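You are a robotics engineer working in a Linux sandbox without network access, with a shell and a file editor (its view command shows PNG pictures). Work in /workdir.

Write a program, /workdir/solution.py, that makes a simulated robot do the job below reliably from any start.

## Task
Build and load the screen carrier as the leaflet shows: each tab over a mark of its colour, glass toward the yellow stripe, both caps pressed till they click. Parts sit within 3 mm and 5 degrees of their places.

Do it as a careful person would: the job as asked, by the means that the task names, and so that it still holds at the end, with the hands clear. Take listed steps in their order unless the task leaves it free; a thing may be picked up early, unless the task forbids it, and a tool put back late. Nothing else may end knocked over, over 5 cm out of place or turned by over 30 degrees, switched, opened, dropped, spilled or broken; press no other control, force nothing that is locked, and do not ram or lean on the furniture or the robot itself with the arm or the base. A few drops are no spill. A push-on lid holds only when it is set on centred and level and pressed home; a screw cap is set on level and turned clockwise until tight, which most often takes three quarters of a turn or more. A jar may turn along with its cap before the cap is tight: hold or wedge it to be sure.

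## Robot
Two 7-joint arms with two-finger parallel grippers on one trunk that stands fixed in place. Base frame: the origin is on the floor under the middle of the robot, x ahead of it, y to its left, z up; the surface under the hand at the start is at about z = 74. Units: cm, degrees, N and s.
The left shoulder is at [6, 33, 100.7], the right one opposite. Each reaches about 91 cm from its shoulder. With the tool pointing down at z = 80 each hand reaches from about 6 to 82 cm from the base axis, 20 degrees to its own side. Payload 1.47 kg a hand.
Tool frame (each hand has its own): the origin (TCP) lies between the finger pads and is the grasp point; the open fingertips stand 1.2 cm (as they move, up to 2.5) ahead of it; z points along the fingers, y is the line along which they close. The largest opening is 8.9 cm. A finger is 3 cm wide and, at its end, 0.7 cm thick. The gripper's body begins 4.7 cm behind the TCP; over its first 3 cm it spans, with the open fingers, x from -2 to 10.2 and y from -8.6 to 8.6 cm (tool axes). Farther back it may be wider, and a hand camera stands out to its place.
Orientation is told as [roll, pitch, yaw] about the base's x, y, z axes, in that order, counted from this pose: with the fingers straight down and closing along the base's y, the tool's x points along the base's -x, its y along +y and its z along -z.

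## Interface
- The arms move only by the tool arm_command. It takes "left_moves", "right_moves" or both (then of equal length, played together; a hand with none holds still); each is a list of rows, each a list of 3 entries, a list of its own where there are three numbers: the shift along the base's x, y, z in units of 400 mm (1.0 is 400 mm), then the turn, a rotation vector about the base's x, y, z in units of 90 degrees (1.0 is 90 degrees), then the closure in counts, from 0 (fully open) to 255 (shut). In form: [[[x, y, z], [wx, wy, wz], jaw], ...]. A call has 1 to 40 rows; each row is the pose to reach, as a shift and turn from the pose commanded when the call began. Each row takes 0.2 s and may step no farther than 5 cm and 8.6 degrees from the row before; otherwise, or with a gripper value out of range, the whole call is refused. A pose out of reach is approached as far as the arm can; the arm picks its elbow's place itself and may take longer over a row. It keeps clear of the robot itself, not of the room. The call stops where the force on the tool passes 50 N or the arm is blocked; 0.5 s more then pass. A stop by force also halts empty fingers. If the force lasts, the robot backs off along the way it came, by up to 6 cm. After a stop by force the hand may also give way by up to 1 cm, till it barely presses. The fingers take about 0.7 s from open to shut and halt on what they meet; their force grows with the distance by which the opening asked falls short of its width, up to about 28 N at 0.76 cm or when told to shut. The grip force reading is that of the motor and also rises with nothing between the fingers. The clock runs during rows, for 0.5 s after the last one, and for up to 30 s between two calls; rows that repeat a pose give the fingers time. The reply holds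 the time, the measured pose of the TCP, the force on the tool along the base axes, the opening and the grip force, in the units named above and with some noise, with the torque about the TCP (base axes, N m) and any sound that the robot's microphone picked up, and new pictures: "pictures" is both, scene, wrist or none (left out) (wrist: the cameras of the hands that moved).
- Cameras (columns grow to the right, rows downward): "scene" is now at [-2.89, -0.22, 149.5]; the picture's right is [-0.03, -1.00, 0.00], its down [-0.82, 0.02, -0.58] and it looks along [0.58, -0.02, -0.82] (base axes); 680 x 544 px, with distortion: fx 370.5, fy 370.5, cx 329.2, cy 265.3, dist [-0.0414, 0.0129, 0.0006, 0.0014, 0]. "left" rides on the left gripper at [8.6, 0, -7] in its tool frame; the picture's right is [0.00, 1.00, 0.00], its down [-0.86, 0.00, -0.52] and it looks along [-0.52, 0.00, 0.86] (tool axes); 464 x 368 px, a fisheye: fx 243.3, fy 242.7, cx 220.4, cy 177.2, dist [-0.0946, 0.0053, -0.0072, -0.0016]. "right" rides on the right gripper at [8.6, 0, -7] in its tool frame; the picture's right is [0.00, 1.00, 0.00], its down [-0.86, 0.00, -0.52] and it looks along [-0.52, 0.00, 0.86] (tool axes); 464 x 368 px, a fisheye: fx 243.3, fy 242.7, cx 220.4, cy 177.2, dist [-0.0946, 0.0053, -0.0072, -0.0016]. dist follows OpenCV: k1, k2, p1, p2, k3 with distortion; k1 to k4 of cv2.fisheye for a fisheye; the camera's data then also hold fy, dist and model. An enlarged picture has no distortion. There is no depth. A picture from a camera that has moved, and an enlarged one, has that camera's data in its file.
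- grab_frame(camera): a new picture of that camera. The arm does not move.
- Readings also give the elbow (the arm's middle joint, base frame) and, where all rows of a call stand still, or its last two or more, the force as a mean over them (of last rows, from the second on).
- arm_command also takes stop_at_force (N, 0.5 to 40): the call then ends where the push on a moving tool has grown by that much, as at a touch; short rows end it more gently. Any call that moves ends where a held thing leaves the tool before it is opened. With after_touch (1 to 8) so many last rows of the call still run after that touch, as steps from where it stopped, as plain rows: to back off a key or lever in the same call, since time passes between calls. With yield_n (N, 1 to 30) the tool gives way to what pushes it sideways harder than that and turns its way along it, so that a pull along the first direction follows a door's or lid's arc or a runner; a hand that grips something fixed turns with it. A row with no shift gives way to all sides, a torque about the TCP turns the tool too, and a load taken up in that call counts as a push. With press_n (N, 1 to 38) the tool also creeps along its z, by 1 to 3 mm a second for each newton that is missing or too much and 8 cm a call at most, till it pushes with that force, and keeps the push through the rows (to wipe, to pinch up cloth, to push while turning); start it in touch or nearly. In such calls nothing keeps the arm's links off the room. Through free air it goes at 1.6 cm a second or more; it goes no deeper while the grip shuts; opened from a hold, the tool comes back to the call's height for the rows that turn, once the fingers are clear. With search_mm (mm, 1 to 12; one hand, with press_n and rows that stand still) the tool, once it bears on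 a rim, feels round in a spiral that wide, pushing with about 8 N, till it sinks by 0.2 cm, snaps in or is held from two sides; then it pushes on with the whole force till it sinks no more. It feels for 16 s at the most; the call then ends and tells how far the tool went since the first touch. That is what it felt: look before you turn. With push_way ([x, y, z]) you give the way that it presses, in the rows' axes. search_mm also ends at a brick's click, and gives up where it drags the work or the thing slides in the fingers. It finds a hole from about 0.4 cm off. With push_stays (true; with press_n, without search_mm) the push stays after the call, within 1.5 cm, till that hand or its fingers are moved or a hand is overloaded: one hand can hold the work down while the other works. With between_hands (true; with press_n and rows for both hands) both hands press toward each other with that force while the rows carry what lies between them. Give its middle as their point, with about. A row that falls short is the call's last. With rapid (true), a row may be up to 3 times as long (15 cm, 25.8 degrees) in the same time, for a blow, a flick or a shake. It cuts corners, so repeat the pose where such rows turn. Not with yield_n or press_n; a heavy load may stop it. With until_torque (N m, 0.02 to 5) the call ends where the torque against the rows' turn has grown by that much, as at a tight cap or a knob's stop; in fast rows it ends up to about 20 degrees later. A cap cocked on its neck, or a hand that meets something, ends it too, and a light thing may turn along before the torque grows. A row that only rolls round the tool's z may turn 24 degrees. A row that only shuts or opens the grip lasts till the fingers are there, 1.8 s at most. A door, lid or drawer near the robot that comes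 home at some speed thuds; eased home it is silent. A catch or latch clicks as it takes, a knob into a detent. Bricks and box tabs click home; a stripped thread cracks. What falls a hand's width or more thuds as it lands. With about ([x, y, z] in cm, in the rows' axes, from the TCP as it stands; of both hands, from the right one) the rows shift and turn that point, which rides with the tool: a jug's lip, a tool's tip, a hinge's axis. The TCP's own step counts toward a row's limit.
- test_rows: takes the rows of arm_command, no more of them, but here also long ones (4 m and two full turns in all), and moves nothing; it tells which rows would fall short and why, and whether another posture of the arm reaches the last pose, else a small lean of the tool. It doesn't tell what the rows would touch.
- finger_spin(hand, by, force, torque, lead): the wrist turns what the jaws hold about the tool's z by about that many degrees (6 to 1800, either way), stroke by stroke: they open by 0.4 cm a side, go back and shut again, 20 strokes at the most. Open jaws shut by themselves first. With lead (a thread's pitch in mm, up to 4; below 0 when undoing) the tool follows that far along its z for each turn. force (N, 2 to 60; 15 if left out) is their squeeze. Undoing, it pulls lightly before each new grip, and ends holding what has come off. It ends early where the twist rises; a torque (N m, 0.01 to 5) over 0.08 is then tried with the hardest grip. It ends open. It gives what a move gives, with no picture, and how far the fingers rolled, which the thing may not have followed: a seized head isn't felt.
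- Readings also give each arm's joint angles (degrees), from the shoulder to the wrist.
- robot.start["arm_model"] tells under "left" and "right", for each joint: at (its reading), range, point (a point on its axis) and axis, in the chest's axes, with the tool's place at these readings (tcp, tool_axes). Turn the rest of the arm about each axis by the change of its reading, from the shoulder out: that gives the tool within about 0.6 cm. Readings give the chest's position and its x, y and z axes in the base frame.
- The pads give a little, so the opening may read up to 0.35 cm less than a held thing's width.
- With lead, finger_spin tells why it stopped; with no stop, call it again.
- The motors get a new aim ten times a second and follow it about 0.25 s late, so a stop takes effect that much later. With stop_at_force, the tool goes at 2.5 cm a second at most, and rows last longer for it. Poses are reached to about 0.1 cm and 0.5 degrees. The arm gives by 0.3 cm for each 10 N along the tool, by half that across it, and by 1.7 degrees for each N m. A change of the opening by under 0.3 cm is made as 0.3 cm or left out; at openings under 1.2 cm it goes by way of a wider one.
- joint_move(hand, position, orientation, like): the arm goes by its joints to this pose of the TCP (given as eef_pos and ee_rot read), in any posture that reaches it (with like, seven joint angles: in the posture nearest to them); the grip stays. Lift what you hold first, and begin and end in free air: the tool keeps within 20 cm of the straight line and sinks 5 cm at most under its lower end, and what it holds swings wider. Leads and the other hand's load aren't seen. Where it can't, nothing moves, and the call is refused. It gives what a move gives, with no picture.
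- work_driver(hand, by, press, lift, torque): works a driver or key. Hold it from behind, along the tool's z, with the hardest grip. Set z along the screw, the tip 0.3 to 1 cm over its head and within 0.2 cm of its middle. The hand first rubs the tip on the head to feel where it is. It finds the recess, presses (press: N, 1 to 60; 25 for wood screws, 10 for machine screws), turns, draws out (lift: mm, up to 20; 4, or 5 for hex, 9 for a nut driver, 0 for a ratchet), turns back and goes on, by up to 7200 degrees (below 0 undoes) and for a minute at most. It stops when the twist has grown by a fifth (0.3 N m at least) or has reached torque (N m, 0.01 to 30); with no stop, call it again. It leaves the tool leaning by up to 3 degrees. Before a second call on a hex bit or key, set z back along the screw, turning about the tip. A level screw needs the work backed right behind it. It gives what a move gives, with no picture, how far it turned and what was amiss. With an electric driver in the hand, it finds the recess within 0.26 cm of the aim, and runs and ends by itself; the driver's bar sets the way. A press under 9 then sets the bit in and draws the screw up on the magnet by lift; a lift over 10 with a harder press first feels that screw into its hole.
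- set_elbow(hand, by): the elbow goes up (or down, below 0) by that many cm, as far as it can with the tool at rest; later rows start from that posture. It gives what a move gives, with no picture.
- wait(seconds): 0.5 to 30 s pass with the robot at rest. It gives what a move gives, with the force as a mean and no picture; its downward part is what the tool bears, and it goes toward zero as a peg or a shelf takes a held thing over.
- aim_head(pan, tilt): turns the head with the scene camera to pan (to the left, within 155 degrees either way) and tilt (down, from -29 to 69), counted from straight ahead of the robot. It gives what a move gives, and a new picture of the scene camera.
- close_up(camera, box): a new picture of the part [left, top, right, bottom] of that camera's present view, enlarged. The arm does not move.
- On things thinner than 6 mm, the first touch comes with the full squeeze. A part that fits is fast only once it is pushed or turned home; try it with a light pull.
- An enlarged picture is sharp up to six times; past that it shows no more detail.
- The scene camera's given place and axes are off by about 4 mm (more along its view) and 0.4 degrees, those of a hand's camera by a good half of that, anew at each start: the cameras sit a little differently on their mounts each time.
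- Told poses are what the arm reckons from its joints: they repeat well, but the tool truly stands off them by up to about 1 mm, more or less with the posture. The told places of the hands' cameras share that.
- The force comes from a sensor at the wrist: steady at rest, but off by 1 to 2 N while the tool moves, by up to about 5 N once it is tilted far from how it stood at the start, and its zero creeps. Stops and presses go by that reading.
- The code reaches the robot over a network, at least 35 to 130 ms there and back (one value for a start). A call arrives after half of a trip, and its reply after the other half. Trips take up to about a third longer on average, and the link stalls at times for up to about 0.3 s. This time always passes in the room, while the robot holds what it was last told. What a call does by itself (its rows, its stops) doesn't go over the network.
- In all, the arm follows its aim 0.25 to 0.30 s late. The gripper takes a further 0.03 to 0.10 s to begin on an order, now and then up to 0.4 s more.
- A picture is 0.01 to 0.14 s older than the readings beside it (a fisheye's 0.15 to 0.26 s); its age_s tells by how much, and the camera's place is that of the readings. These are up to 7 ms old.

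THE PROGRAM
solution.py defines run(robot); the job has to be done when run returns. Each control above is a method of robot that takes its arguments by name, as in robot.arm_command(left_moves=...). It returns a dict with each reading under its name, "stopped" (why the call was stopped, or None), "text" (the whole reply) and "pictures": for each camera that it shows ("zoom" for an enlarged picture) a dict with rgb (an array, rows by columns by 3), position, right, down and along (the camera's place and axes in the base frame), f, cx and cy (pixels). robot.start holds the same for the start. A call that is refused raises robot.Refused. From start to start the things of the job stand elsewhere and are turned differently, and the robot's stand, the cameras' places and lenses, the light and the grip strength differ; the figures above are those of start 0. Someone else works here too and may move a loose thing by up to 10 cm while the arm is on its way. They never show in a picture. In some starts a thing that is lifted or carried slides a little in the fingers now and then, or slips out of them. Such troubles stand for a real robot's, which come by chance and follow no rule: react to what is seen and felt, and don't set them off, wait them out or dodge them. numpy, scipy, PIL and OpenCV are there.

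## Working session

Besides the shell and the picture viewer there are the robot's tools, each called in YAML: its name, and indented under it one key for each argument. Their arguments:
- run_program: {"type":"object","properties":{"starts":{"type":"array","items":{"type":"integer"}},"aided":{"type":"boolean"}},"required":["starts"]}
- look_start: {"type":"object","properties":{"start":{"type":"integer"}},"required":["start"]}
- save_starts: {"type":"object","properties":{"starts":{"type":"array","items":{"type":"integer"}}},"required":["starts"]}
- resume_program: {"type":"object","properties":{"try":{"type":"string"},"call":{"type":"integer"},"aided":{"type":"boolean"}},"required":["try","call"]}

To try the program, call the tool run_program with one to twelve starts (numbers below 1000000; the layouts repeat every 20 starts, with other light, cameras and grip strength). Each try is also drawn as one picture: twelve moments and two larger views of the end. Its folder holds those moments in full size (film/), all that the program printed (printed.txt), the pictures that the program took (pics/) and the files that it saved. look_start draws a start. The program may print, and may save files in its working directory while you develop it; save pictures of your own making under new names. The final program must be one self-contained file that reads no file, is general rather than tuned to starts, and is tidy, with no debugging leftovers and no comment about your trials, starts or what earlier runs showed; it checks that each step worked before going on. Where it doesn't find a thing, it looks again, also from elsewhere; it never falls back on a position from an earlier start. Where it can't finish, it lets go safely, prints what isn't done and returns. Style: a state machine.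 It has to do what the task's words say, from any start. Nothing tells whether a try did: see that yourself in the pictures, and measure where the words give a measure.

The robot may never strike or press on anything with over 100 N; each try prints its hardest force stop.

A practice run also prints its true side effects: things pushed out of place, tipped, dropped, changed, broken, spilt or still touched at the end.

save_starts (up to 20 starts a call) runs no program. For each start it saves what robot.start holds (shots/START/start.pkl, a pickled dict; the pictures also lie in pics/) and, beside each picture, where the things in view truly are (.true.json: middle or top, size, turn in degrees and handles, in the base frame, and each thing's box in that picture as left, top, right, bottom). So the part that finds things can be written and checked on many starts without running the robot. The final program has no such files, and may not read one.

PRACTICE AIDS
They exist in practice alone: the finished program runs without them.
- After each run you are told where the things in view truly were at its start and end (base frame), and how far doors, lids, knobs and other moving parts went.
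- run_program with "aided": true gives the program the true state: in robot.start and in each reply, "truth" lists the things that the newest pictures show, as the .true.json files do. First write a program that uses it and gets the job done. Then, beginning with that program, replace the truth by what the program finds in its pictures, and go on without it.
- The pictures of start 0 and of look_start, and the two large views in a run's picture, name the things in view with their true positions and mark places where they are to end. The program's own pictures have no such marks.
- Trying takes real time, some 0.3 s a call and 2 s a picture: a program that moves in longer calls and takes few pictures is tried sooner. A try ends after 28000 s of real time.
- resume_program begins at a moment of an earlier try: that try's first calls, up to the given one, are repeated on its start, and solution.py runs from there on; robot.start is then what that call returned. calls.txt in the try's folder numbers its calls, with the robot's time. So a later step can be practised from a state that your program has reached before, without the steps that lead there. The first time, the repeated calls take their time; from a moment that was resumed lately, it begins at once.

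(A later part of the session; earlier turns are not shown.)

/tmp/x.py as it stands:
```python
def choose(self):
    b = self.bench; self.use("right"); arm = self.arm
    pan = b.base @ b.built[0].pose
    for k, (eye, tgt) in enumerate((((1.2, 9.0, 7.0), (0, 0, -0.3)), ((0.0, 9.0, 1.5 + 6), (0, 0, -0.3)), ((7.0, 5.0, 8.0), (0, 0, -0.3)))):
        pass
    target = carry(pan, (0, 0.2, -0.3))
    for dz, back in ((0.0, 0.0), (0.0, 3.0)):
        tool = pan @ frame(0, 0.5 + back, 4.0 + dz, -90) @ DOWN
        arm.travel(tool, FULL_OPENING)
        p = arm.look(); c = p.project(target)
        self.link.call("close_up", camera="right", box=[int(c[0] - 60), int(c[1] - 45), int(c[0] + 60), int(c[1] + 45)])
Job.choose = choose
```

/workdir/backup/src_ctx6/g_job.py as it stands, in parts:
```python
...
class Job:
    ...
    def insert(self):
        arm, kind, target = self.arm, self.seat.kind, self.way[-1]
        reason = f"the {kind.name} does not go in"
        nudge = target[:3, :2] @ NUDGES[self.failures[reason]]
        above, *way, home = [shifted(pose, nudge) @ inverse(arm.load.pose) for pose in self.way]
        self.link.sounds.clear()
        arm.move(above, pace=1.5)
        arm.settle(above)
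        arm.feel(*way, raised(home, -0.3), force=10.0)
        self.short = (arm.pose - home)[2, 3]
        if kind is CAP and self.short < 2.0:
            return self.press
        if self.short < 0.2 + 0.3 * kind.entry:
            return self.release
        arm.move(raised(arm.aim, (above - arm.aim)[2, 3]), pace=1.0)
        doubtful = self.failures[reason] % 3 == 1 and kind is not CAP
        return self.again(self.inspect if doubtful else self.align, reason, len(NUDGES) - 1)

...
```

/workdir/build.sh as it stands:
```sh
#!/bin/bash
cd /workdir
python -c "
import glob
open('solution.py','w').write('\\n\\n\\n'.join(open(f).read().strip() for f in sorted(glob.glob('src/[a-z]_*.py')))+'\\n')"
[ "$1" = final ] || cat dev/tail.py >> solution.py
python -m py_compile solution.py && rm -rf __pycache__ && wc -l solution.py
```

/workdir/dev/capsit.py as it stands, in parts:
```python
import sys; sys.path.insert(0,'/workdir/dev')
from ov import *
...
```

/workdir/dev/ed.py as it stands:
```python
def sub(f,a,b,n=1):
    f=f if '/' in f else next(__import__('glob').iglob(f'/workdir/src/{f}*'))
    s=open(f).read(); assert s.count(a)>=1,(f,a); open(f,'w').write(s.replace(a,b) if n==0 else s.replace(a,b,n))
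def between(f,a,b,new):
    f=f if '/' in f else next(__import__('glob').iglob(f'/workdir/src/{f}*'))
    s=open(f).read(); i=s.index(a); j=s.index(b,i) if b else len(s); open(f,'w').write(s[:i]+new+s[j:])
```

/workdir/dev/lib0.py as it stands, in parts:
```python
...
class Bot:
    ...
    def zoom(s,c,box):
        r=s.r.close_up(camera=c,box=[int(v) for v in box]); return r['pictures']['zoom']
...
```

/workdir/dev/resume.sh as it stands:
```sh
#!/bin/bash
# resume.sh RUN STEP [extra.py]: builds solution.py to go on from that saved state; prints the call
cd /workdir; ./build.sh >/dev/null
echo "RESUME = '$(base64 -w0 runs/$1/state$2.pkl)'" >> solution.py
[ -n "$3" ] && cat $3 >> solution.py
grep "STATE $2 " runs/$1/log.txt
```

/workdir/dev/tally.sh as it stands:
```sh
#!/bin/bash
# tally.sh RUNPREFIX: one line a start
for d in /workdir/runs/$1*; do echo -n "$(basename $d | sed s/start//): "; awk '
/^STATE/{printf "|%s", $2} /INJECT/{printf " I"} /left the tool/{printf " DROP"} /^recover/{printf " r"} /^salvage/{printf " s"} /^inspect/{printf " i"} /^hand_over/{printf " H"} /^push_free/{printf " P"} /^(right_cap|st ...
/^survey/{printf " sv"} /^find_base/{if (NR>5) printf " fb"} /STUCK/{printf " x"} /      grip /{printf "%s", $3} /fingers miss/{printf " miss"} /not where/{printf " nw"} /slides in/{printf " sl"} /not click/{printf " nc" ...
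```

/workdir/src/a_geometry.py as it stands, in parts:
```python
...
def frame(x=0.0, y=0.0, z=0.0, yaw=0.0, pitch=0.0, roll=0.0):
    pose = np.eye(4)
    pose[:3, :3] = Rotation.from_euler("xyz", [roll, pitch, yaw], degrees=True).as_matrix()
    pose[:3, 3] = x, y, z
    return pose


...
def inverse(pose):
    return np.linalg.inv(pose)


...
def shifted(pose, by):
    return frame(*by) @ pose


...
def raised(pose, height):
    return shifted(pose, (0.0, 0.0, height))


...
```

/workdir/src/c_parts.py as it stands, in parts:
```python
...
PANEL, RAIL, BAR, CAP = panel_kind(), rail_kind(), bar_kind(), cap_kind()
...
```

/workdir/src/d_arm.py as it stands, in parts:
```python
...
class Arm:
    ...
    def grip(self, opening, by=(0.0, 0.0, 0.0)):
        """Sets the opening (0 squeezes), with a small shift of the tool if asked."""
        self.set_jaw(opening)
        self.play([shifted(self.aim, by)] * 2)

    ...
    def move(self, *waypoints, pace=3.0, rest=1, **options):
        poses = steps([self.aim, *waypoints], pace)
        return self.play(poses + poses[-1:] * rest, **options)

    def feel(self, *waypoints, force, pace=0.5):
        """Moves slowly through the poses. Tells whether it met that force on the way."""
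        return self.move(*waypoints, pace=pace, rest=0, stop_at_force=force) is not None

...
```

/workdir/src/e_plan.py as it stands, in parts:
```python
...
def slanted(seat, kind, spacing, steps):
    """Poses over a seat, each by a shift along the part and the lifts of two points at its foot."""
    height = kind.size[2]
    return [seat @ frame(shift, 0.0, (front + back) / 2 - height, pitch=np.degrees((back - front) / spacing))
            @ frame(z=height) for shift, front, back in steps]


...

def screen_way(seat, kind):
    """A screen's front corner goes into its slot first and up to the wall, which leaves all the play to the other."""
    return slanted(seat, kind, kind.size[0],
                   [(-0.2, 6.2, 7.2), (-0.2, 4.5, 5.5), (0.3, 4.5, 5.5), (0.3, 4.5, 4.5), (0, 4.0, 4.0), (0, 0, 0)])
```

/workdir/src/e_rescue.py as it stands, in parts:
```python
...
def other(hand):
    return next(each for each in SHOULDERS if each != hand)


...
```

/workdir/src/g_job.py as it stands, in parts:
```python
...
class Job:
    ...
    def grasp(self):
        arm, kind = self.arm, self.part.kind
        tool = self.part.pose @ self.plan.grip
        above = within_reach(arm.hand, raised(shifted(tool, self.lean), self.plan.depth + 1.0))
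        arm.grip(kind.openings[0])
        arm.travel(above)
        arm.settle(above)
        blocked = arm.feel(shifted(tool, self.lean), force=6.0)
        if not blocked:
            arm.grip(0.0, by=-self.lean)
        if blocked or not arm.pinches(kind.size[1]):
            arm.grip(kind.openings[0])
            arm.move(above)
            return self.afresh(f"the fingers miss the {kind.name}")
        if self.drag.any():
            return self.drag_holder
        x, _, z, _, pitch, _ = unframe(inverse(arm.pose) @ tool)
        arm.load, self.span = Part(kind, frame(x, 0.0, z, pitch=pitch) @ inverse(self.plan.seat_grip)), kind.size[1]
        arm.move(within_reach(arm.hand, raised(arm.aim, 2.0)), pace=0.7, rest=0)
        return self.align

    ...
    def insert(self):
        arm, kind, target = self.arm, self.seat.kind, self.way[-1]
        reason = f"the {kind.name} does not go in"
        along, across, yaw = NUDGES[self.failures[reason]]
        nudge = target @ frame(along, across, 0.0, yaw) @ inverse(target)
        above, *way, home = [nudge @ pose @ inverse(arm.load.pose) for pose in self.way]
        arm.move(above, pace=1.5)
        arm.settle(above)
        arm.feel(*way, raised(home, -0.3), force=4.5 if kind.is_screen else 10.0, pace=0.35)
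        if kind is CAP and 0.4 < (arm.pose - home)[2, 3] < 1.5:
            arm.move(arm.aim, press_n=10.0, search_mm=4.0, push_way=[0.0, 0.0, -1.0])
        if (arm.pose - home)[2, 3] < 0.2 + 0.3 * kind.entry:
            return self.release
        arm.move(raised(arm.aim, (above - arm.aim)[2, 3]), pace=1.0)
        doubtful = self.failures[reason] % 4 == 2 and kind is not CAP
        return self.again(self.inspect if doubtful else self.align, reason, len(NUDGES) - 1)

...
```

resume_program:
  try: "043_start109"
  call: 107
  aided: true

```text
start 109: the program ran to its end; ended at 204 s after 7 calls; force stops 0; side effects: none; picture: runs/045_start109/film.png
truly, at the start (base frame, cm): carrier base middle [59.2, 5.0, 74.8], turned -91.0 degrees; ribbed side panel middle [62.1, 31.1, 77.8], turned -95.0 degrees; notched cross rail middle [61.5, 23.8, 77.3], turned -5.0 degrees; ribbed side panel middle [61.8, 27.3, 77.8], turned -95.0 degrees; notched cross rail middle [61.2, 20.0, 77.3], turned -5.0 degrees; keeper bar middle [68.7, 49.9, 74.5], turned -31.0 degrees; green-tabbed screen middle [61.7, -20.7, 78.9], turned -104.0 degrees; green-tabbed screen middle [53.2, -18.6, 78.9], turned -104.0 degrees; green-tabbed screen middle [67.3, -22.1, 78.9], turned 76.0 degrees; purple-tabbed screen middle [50.4, -17.9, 79.0], turned -104.0 degrees; purple-tabbed screen middle [58.9, -20.0, 79.0], turned 76.0 degrees; red-tabbed screen middle [56.1, -19.3, 79.1], turned -104.0 degrees; red-tabbed screen middle [64.5, -21.4, 79.1], turned -104.0 degrees; locking cap middle [72.5, -36.8, 74.8], turned -57.0 degrees; locking cap middle [52.8, -36.5, 74.8], turned 26.0 degrees; slotted panel holder middle [61.7, 25.7, 74.7], turned -95.0 degrees
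truly, at the end (base frame, cm): carrier base middle [59.2, 5.0, 74.8], turned -91.0 degrees; ribbed side panel middle [59.3, 13.3, 77.9], turned -91.0 degrees; notched cross rail middle [68.6, 4.8, 82.6], turned 89.0 degrees; ribbed side panel middle [59.1, -3.4, 77.9], turned 89.0 degrees; notched cross rail middle [49.8, 5.1, 82.6], turned 89.0 degrees; keeper bar middle [68.7, 49.9, 74.5], turned -31.0 degrees; green-tabbed screen middle [61.7, -20.7, 78.9], turned -104.0 degrees; green-tabbed screen middle [53.2, -18.6, 78.9], turned -104.0 degrees; green-tabbed screen middle [67.3, -22.1, 78.9], turned 76.0 degrees; purple-tabbed screen middle [50.4, -17.9, 79.0], turned -104.0 degrees; purple-tabbed screen middle [58.9, -20.0, 79.0], turned 76.0 degrees; red-tabbed screen middle [56.1, -19.3, 79.1], turned -104.0 degrees; red-tabbed screen middle [64.5, -21.4, 79.1], turned -104.0 degrees; locking cap middle [72.5, -36.8, 74.8], turned -57.0 degrees; slotted panel holder middle [61.7, 25.7, 74.7], turned -95.0 degrees; carrier leaflet middle [87.4, 6.9, 87.3], turned -89.0 degrees
```

```bash
cd /workdir && ls runs/045_start109/pics | grep png | tail -5; python -c "
from PIL import Image; import glob
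fs=sorted(glob.glob('runs/045_start109/pics/*zoom.png'))[-2:]
ims=[Image.open(f) for f in fs]; print([i.size for i in ims])
w=sum(i.size[0] for i in ims); o=Image.new('RGB',(w,ims[0].size[1])); x=0
for i in ims: o.paste(i,(x,0)); x+=i.size[0]
o.save('view/a.png')"
```

```text
133_left.png
137_right.png
138_zoom.png
140_right.png
141_zoom.png
[(464, 464), (464, 464)]
```

View /workdir/view/a.png

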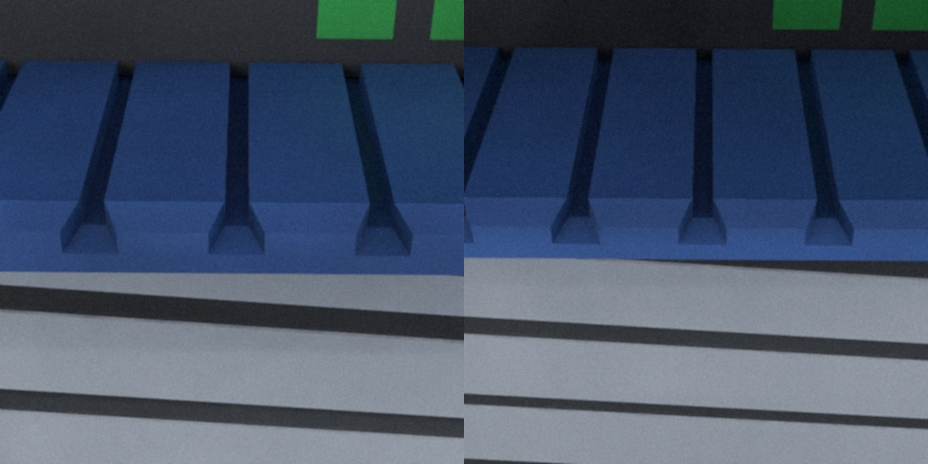

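```bash
cd /workdir && cat > /tmp/e.py <<'EOF'
import sys; sys.path.insert(0,'/workdir/dev')
from ed import *
between('e_plan','def screen_way(seat, kind):',None,'''def screen_way(seat, kind):
    """A screen's front corner goes into its slot first and up to the wall, which leaves all the play to the other.

    That one wags from side to side as it sinks, so as not to catch in the mouth of its slot.
    """
    length = kind.size[0]
    pivot = seat @ frame(x=length / 2)
    sinking = slanted(seat, kind, length, np.linspace((0.3, 4.5, 5.45), (0.05, 4.5, 4.6), 16))
    return [*slanted(seat, kind, length, [(-0.2, 6.2, 7.2), (-0.2, 4.5, 5.6), (0.3, 4.5, 5.6)]),
            *(pivot @ frame(yaw=0.7 * (-1) ** (k // 2)) @ inverse(pivot) @ pose for k, pose in enumerate(sinking)),
            raised(seat, 4.0), seat]
''')
sub('g_job','''        if kind is CAP and 0.4 < (arm.pose - home)[2, 3] < 1.5:
            arm.move(arm.aim, press_n=10.0, search_mm=4.0, push_way=[0.0, 0.0, -1.0])
''','''        short = (arm.pose - home)[2, 3]
        if kind is CAP and 0.4 < short < 1.5:
            arm.move(arm.aim, press_n=10.0, search_mm=4.0, push_way=[0.0, 0.0, -1.0])
        if kind.is_screen and 1.0 < short < 4.0:    # it is in both slots, and only rubs
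            arm.feel(raised(arm.aim, -short), force=9.0)
''')
sub('g_job','''        blocked = arm.feel(shifted(tool, self.lean), force=6.0)
''','''        blocked = arm.feel(shifted(tool, self.lean), force=6.0)
        if blocked and kind.is_screen:      # narrower and over the slot, the fingers pass a leaning neighbour
            arm.grip(0.8, by=(0.0, 0.0, 0.1) - self.lean)
            blocked, self.lean = arm.feel(tool, force=6.0), np.zeros(3)
''')
EOF
python /tmp/e.py && echo 'STOP_AFTER = 11' > /tmp/x.py && dev/resume.sh 043_start109 4 /tmp/x.py
```

```text
STATE 4 call 107
```

resume_program:
  try: "043_start109"
  call: 107
  aided: true

```text
start 109: the program ran to its end; ended at 675 s after 270 calls; force stops 0; side effects: none; picture: runs/046_start109/film.png
truly, at the start (base frame, cm): carrier base middle [59.2, 5.0, 74.8], turned -91.0 degrees; ribbed side panel middle [62.1, 31.1, 77.8], turned -95.0 degrees; notched cross rail middle [61.5, 23.8, 77.3], turned -5.0 degrees; ribbed side panel middle [61.8, 27.3, 77.8], turned -95.0 degrees; notched cross rail middle [61.2, 20.0, 77.3], turned -5.0 degrees; keeper bar middle [68.7, 49.9, 74.5], turned -31.0 degrees; green-tabbed screen middle [61.7, -20.7, 78.9], turned -104.0 degrees; green-tabbed screen middle [53.2, -18.6, 78.9], turned -104.0 degrees; green-tabbed screen middle [67.3, -22.1, 78.9], turned 76.0 degrees; purple-tabbed screen middle [50.4, -17.9, 79.0], turned -104.0 degrees; purple-tabbed screen middle [58.9, -20.0, 79.0], turned 76.0 degrees; red-tabbed screen middle [56.1, -19.3, 79.1], turned -104.0 degrees; red-tabbed screen middle [64.5, -21.4, 79.1], turned -104.0 degrees; locking cap middle [72.5, -36.8, 74.8], turned -57.0 degrees; locking cap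 middle [52.8, -36.5, 74.8], turned 26.0 degrees; slotted panel holder middle [61.7, 25.7, 74.7], turned -95.0 degrees
truly, at the end (base frame, cm): carrier base middle [59.2, 5.0, 74.8], turned -91.0 degrees; ribbed side panel middle [59.2, 13.4, 77.9], turned -91.0 degrees; notched cross rail middle [68.6, 5.0, 82.6], turned 89.0 degrees; ribbed side panel middle [59.1, -3.3, 77.9], turned 89.0 degrees; notched cross rail middle [49.7, 5.2, 82.6], turned 89.0 degrees; keeper bar middle [68.7, 49.9, 74.5], turned -31.0 degrees; green-tabbed screen middle [54.4, 5.2, 79.9], turned -90.0 degrees; green-tabbed screen middle [56.8, 5.2, 79.9], turned -91.0 degrees; green-tabbed screen middle [52.0, 5.2, 79.9], turned -90.0 degrees; purple-tabbed screen middle [61.6, 5.1, 80.0], turned -91.0 degrees; purple-tabbed screen middle [59.2, 5.1, 80.0], turned -90.0 degrees; red-tabbed screen middle [64.0, 5.1, 80.1], turned -90.0 degrees; red-tabbed screen middle [66.4, 5.1, 80.1], turned -90.0 degrees; locking cap middle [52.8, -36.5, 74.8], turned 26.0 degrees; slotted panel holder middle [61.7, 25.7, 74.7], turned -95.0 degrees; slotted screen holder middle [58.9, -20.0, 75.1], turned -104.0 degrees
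```

```bash
cd /workdir && dev/tally.sh 046; python dev/scrstop.py 046 | cut -c1-250; grep "n3[0-9] .*stop_at" runs/046_start109/log.txt | cut -c1-170
```

```text
046_109: |4 x x x i|5 x|6 x x x i|8 x x x i|9 x x x i|10 x x x i|11
109 4 h4.8 Fa-1.3 Fc+0.1 Mp+0.28 Mz-0.01 | h5.0 Fa-1.0 Fc-0.6 Mp+0.27 Mz-0.02 | h4.8 Fa-0.9 Fc-0.5 Mp+0.35 Mz+0.01 | ok
109 5 h5.2 Fa-1.0 Fc+0.3 Mp+0.04 Mz+0.01 | ok
109 6 h5.0 Fa-2.7 Fc+0.5 Mp+0.19 Mz+0.05 | h4.9 Fa-0.2 Fc-1.4 Mp+0.06 Mz-0.14 | h5.0 Fa-0.9 Fc-0.2 Mp+0.03 Mz+0.00 | ok
109 8 h5.0 Fa+0.0 Fc-1.0 Mp+0.01 Mz-0.04 | h5.0 Fa-0.5 Fc-0.1 Mp+0.05 Mz+0.00 | h5.1 Fa-0.1 Fc-0.5 Mp+0.08 Mz+0.03 | ok
109 9 h5.0 Fa-0.4 Fc+0.3 Mp+0.03 Mz+0.00 | h5.2 Fa-1.6 Fc-0.1 Mp+0.03 Mz-0.01 | h5.1 Fa-0.7 Fc-0.1 Mp+0.02 Mz-0.01 | ok
109 10 h4.7 Fa-2.6 Fc-1.0 Mp+0.12 Mz-0.05 | h4.9 Fa-2.8 Fc-0.3 Mp+0.18 Mz-0.02 | h4.9 Fa-2.5 Fc+0.6 Mp+0.17 Mz+0.04 | ok
6 of 7
    #120 t219 r n38 [66.27 4.63 88.94] [0.1 7.4 -90.7] F [0.2 -1.7 1.8] M [-0.23 0.01 0.00] o 0.28 J[21 55 19 51 -10 72 -55]  {'stop_at_force': 4.5} row 18 (right hand): 
    #127 t230 r n38 [66.36 4.75 88.94] [-0.1 7.5 -90.8] F [0.9 -1.3 2.0] M [-0.24 -0.01 0.00] o 0.28 J[21 56 19 49 -10 73 -55]  {'stop_at_force': 4.5} row 18 (right hand)
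    #134 t241 r n38 [66.21 4.52 88.89] [0.2 8.6 -90.5] F [0.7 -1.3 2.2] M [-0.29 -0.02 0.00] o 0.28 J[20 53 20 54 -9 70 -55]  {'stop_at_force': 4.5} row 22 (right hand): 
    #149 t275 r n38 [66.50 4.25 84.07] [0.0 11.3 -90.5] F [0.2 -0.6 0.2] M [0.10 0.00 0.00] o 0.28 J[15 55 25 60 -12 62 -56]  {'stop_at_force': 4.5} row 38 (right hand): 
    #166 t305 r n38 [64.02 5.20 88.94] [0.1 3.6 89.3] F [0.3 -1.1 -0.1] M [-0.04 0.09 0.01] o 0.28 J[35 59 -1 40 -2 83 125]  {'stop_at_force': 4.5} row 8 (right hand): fo
    #172 t319 r n38 [64.08 4.89 83.86] [0.2 -0.3 89.4] F [0.5 -0.8 0.2] M [0.07 0.12 0.02] o 0.28 J[33 55 0 56 0 69 124]  {'stop_at_force': 4.5} row 38 (right hand): forc
    #190 t346 r n38 [61.66 5.01 88.64] [0.1 4.0 89.9] F [0.2 -2.9 -0.1] M [-0.16 0.15 0.05] o 0.28 J[37 50 -3 56 -1 76 125]  {'stop_at_force': 4.5} row 9 (right hand): fo
    #197 t355 r n38 [61.66 5.20 88.63] [-0.1 3.9 89.7] F [2.0 -0.4 -0.3] M [-0.04 -0.09 -0.14] o 0.28 J[37 50 -3 56 -1 76 126]  {'stop_at_force': 4.5} row 9 (right hand):
    #204 t363 r n38 [61.51 5.04 88.75] [0.0 4.3 89.6] F [0.7 -1.1 -0.5] M [0.00 0.09 -0.01] o 0.28 J[37 50 -3 56 -1 76 126]  {'stop_at_force': 4.5} row 8 (right hand): fo
    #219 t397 r n38 [61.75 4.60 83.80] [-0.1 0.1 89.0] F [-0.9 -1.6 2.7] M [0.24 0.17 0.01] o 0.28 J[39 49 -8 67 6 65 122]  {'stop_at_force': 4.5}  
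    #236 t434 r n38 [59.20 4.59 83.88] [-0.1 0.5 89.3] F [0.8 0.2 0.5] M [0.27 0.11 0.00] o 0.28 J[42 44 -9 76 7 61 122]  {'stop_at_force': 4.5} row 38 (right hand): forc
    #252 t459 r n38 [56.82 5.17 88.76] [0.1 4.0 89.5] F [1.2 -0.5 -0.5] M [0.06 0.09 -0.04] o 0.28 J[46 40 -12 74 5 69 125]  {'stop_at_force': 4.5} row 10 (right hand): f
    #259 t467 r n38 [56.78 5.05 88.78] [0.3 4.4 89.0] F [0.9 -1.0 -0.6] M [0.01 0.14 -0.01] o 0.28 J[46 40 -12 74 5 70 126]  {'stop_at_force': 4.5} row 8 (right hand): fo
    #266 t476 r n38 [56.60 5.15 88.83] [0.4 5.0 89.0] F [1.2 -0.8 -0.1] M [0.00 0.14 0.02] o 0.28 J[46 40 -12 73 4 71 126]  {'stop_at_force': 4.5} row 8 (right hand): for
    #281 t510 r n38 [56.81 4.59 84.78] [0.2 -0.7 88.9] F [0.6 -0.8 2.1] M [0.17 0.16 -0.01] o 0.28 J[46 39 -13 83 10 59 122]  {'stop_at_force': 4.5}  
    #298 t535 r n38 [54.34 5.42 88.84] [0.2 4.4 89.3] F [0.8 -0.8 -0.3] M [0.03 0.13 0.00] o 0.28 J[50 36 -15 80 6 68 126]  {'stop_at_force': 4.5} row 8 (right hand): for
    #305 t544 r n38 [54.31 5.36 89.08] [0.0 3.3 89.3] F [1.1 -2.0 1.0] M [0.02 0.12 -0.02] o 0.28 J[50 35 -14 82 6 66 126]  {'stop_at_force': 4.5} row 7 (right hand): for
    #312 t552 r n38 [54.23 5.36 89.00] [0.4 3.9 89.3] F [1.0 -1.2 -0.1] M [0.05 0.16 -0.01] o 0.28 J[50 35 -14 81 6 67 126]  {'stop_at_force': 4.5} row 8 (right hand): fo
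    #326 t585 r n38 [54.48 4.98 83.90] [0.1 -0.2 89.3] F [-0.3 -1.2 3.1] M [0.07 0.15 -0.03] o 0.28 J[49 36 -14 88 10 56 123]  {'stop_at_force': 4.5}  
    #344 t619 r n38 [51.86 5.13 88.55] [-0.4 0.8 89.2] F [1.8 -2.9 2.4] M [-0.07 0.05 -0.04] o 0.28 J[55 30 -18 92 9 60 125]  {'stop_at_force': 4.5} row 23 (right hand): 
    #351 t628 r n38 [51.93 5.59 88.73] [-0.1 3.8 89.6] F [1.1 -3.2 -0.2] M [-0.11 0.12 -0.01] o 0.28 J[55 32 -18 87 7 64 127]  {'stop_at_force': 4.5} row 9 (right hand): 
    #358 t637 r n38 [51.85 5.59 88.69] [0.1 3.8 89.9] F [0.3 -2.9 0.4] M [-0.10 0.16 0.04] o 0.28 J[55 32 -18 87 7 65 126]  {'stop_at_force': 4.5} row 9 (right hand): for
    #373 t671 r n38 [52.00 5.28 83.74] [-0.2 -0.4 89.1] F [1.0 -0.6 0.2] M [0.10 0.13 -0.01] o 0.28 J[53 33 -16 95 11 53 124]  {'stop_at_force': 4.5} row 38 (right hand):
```

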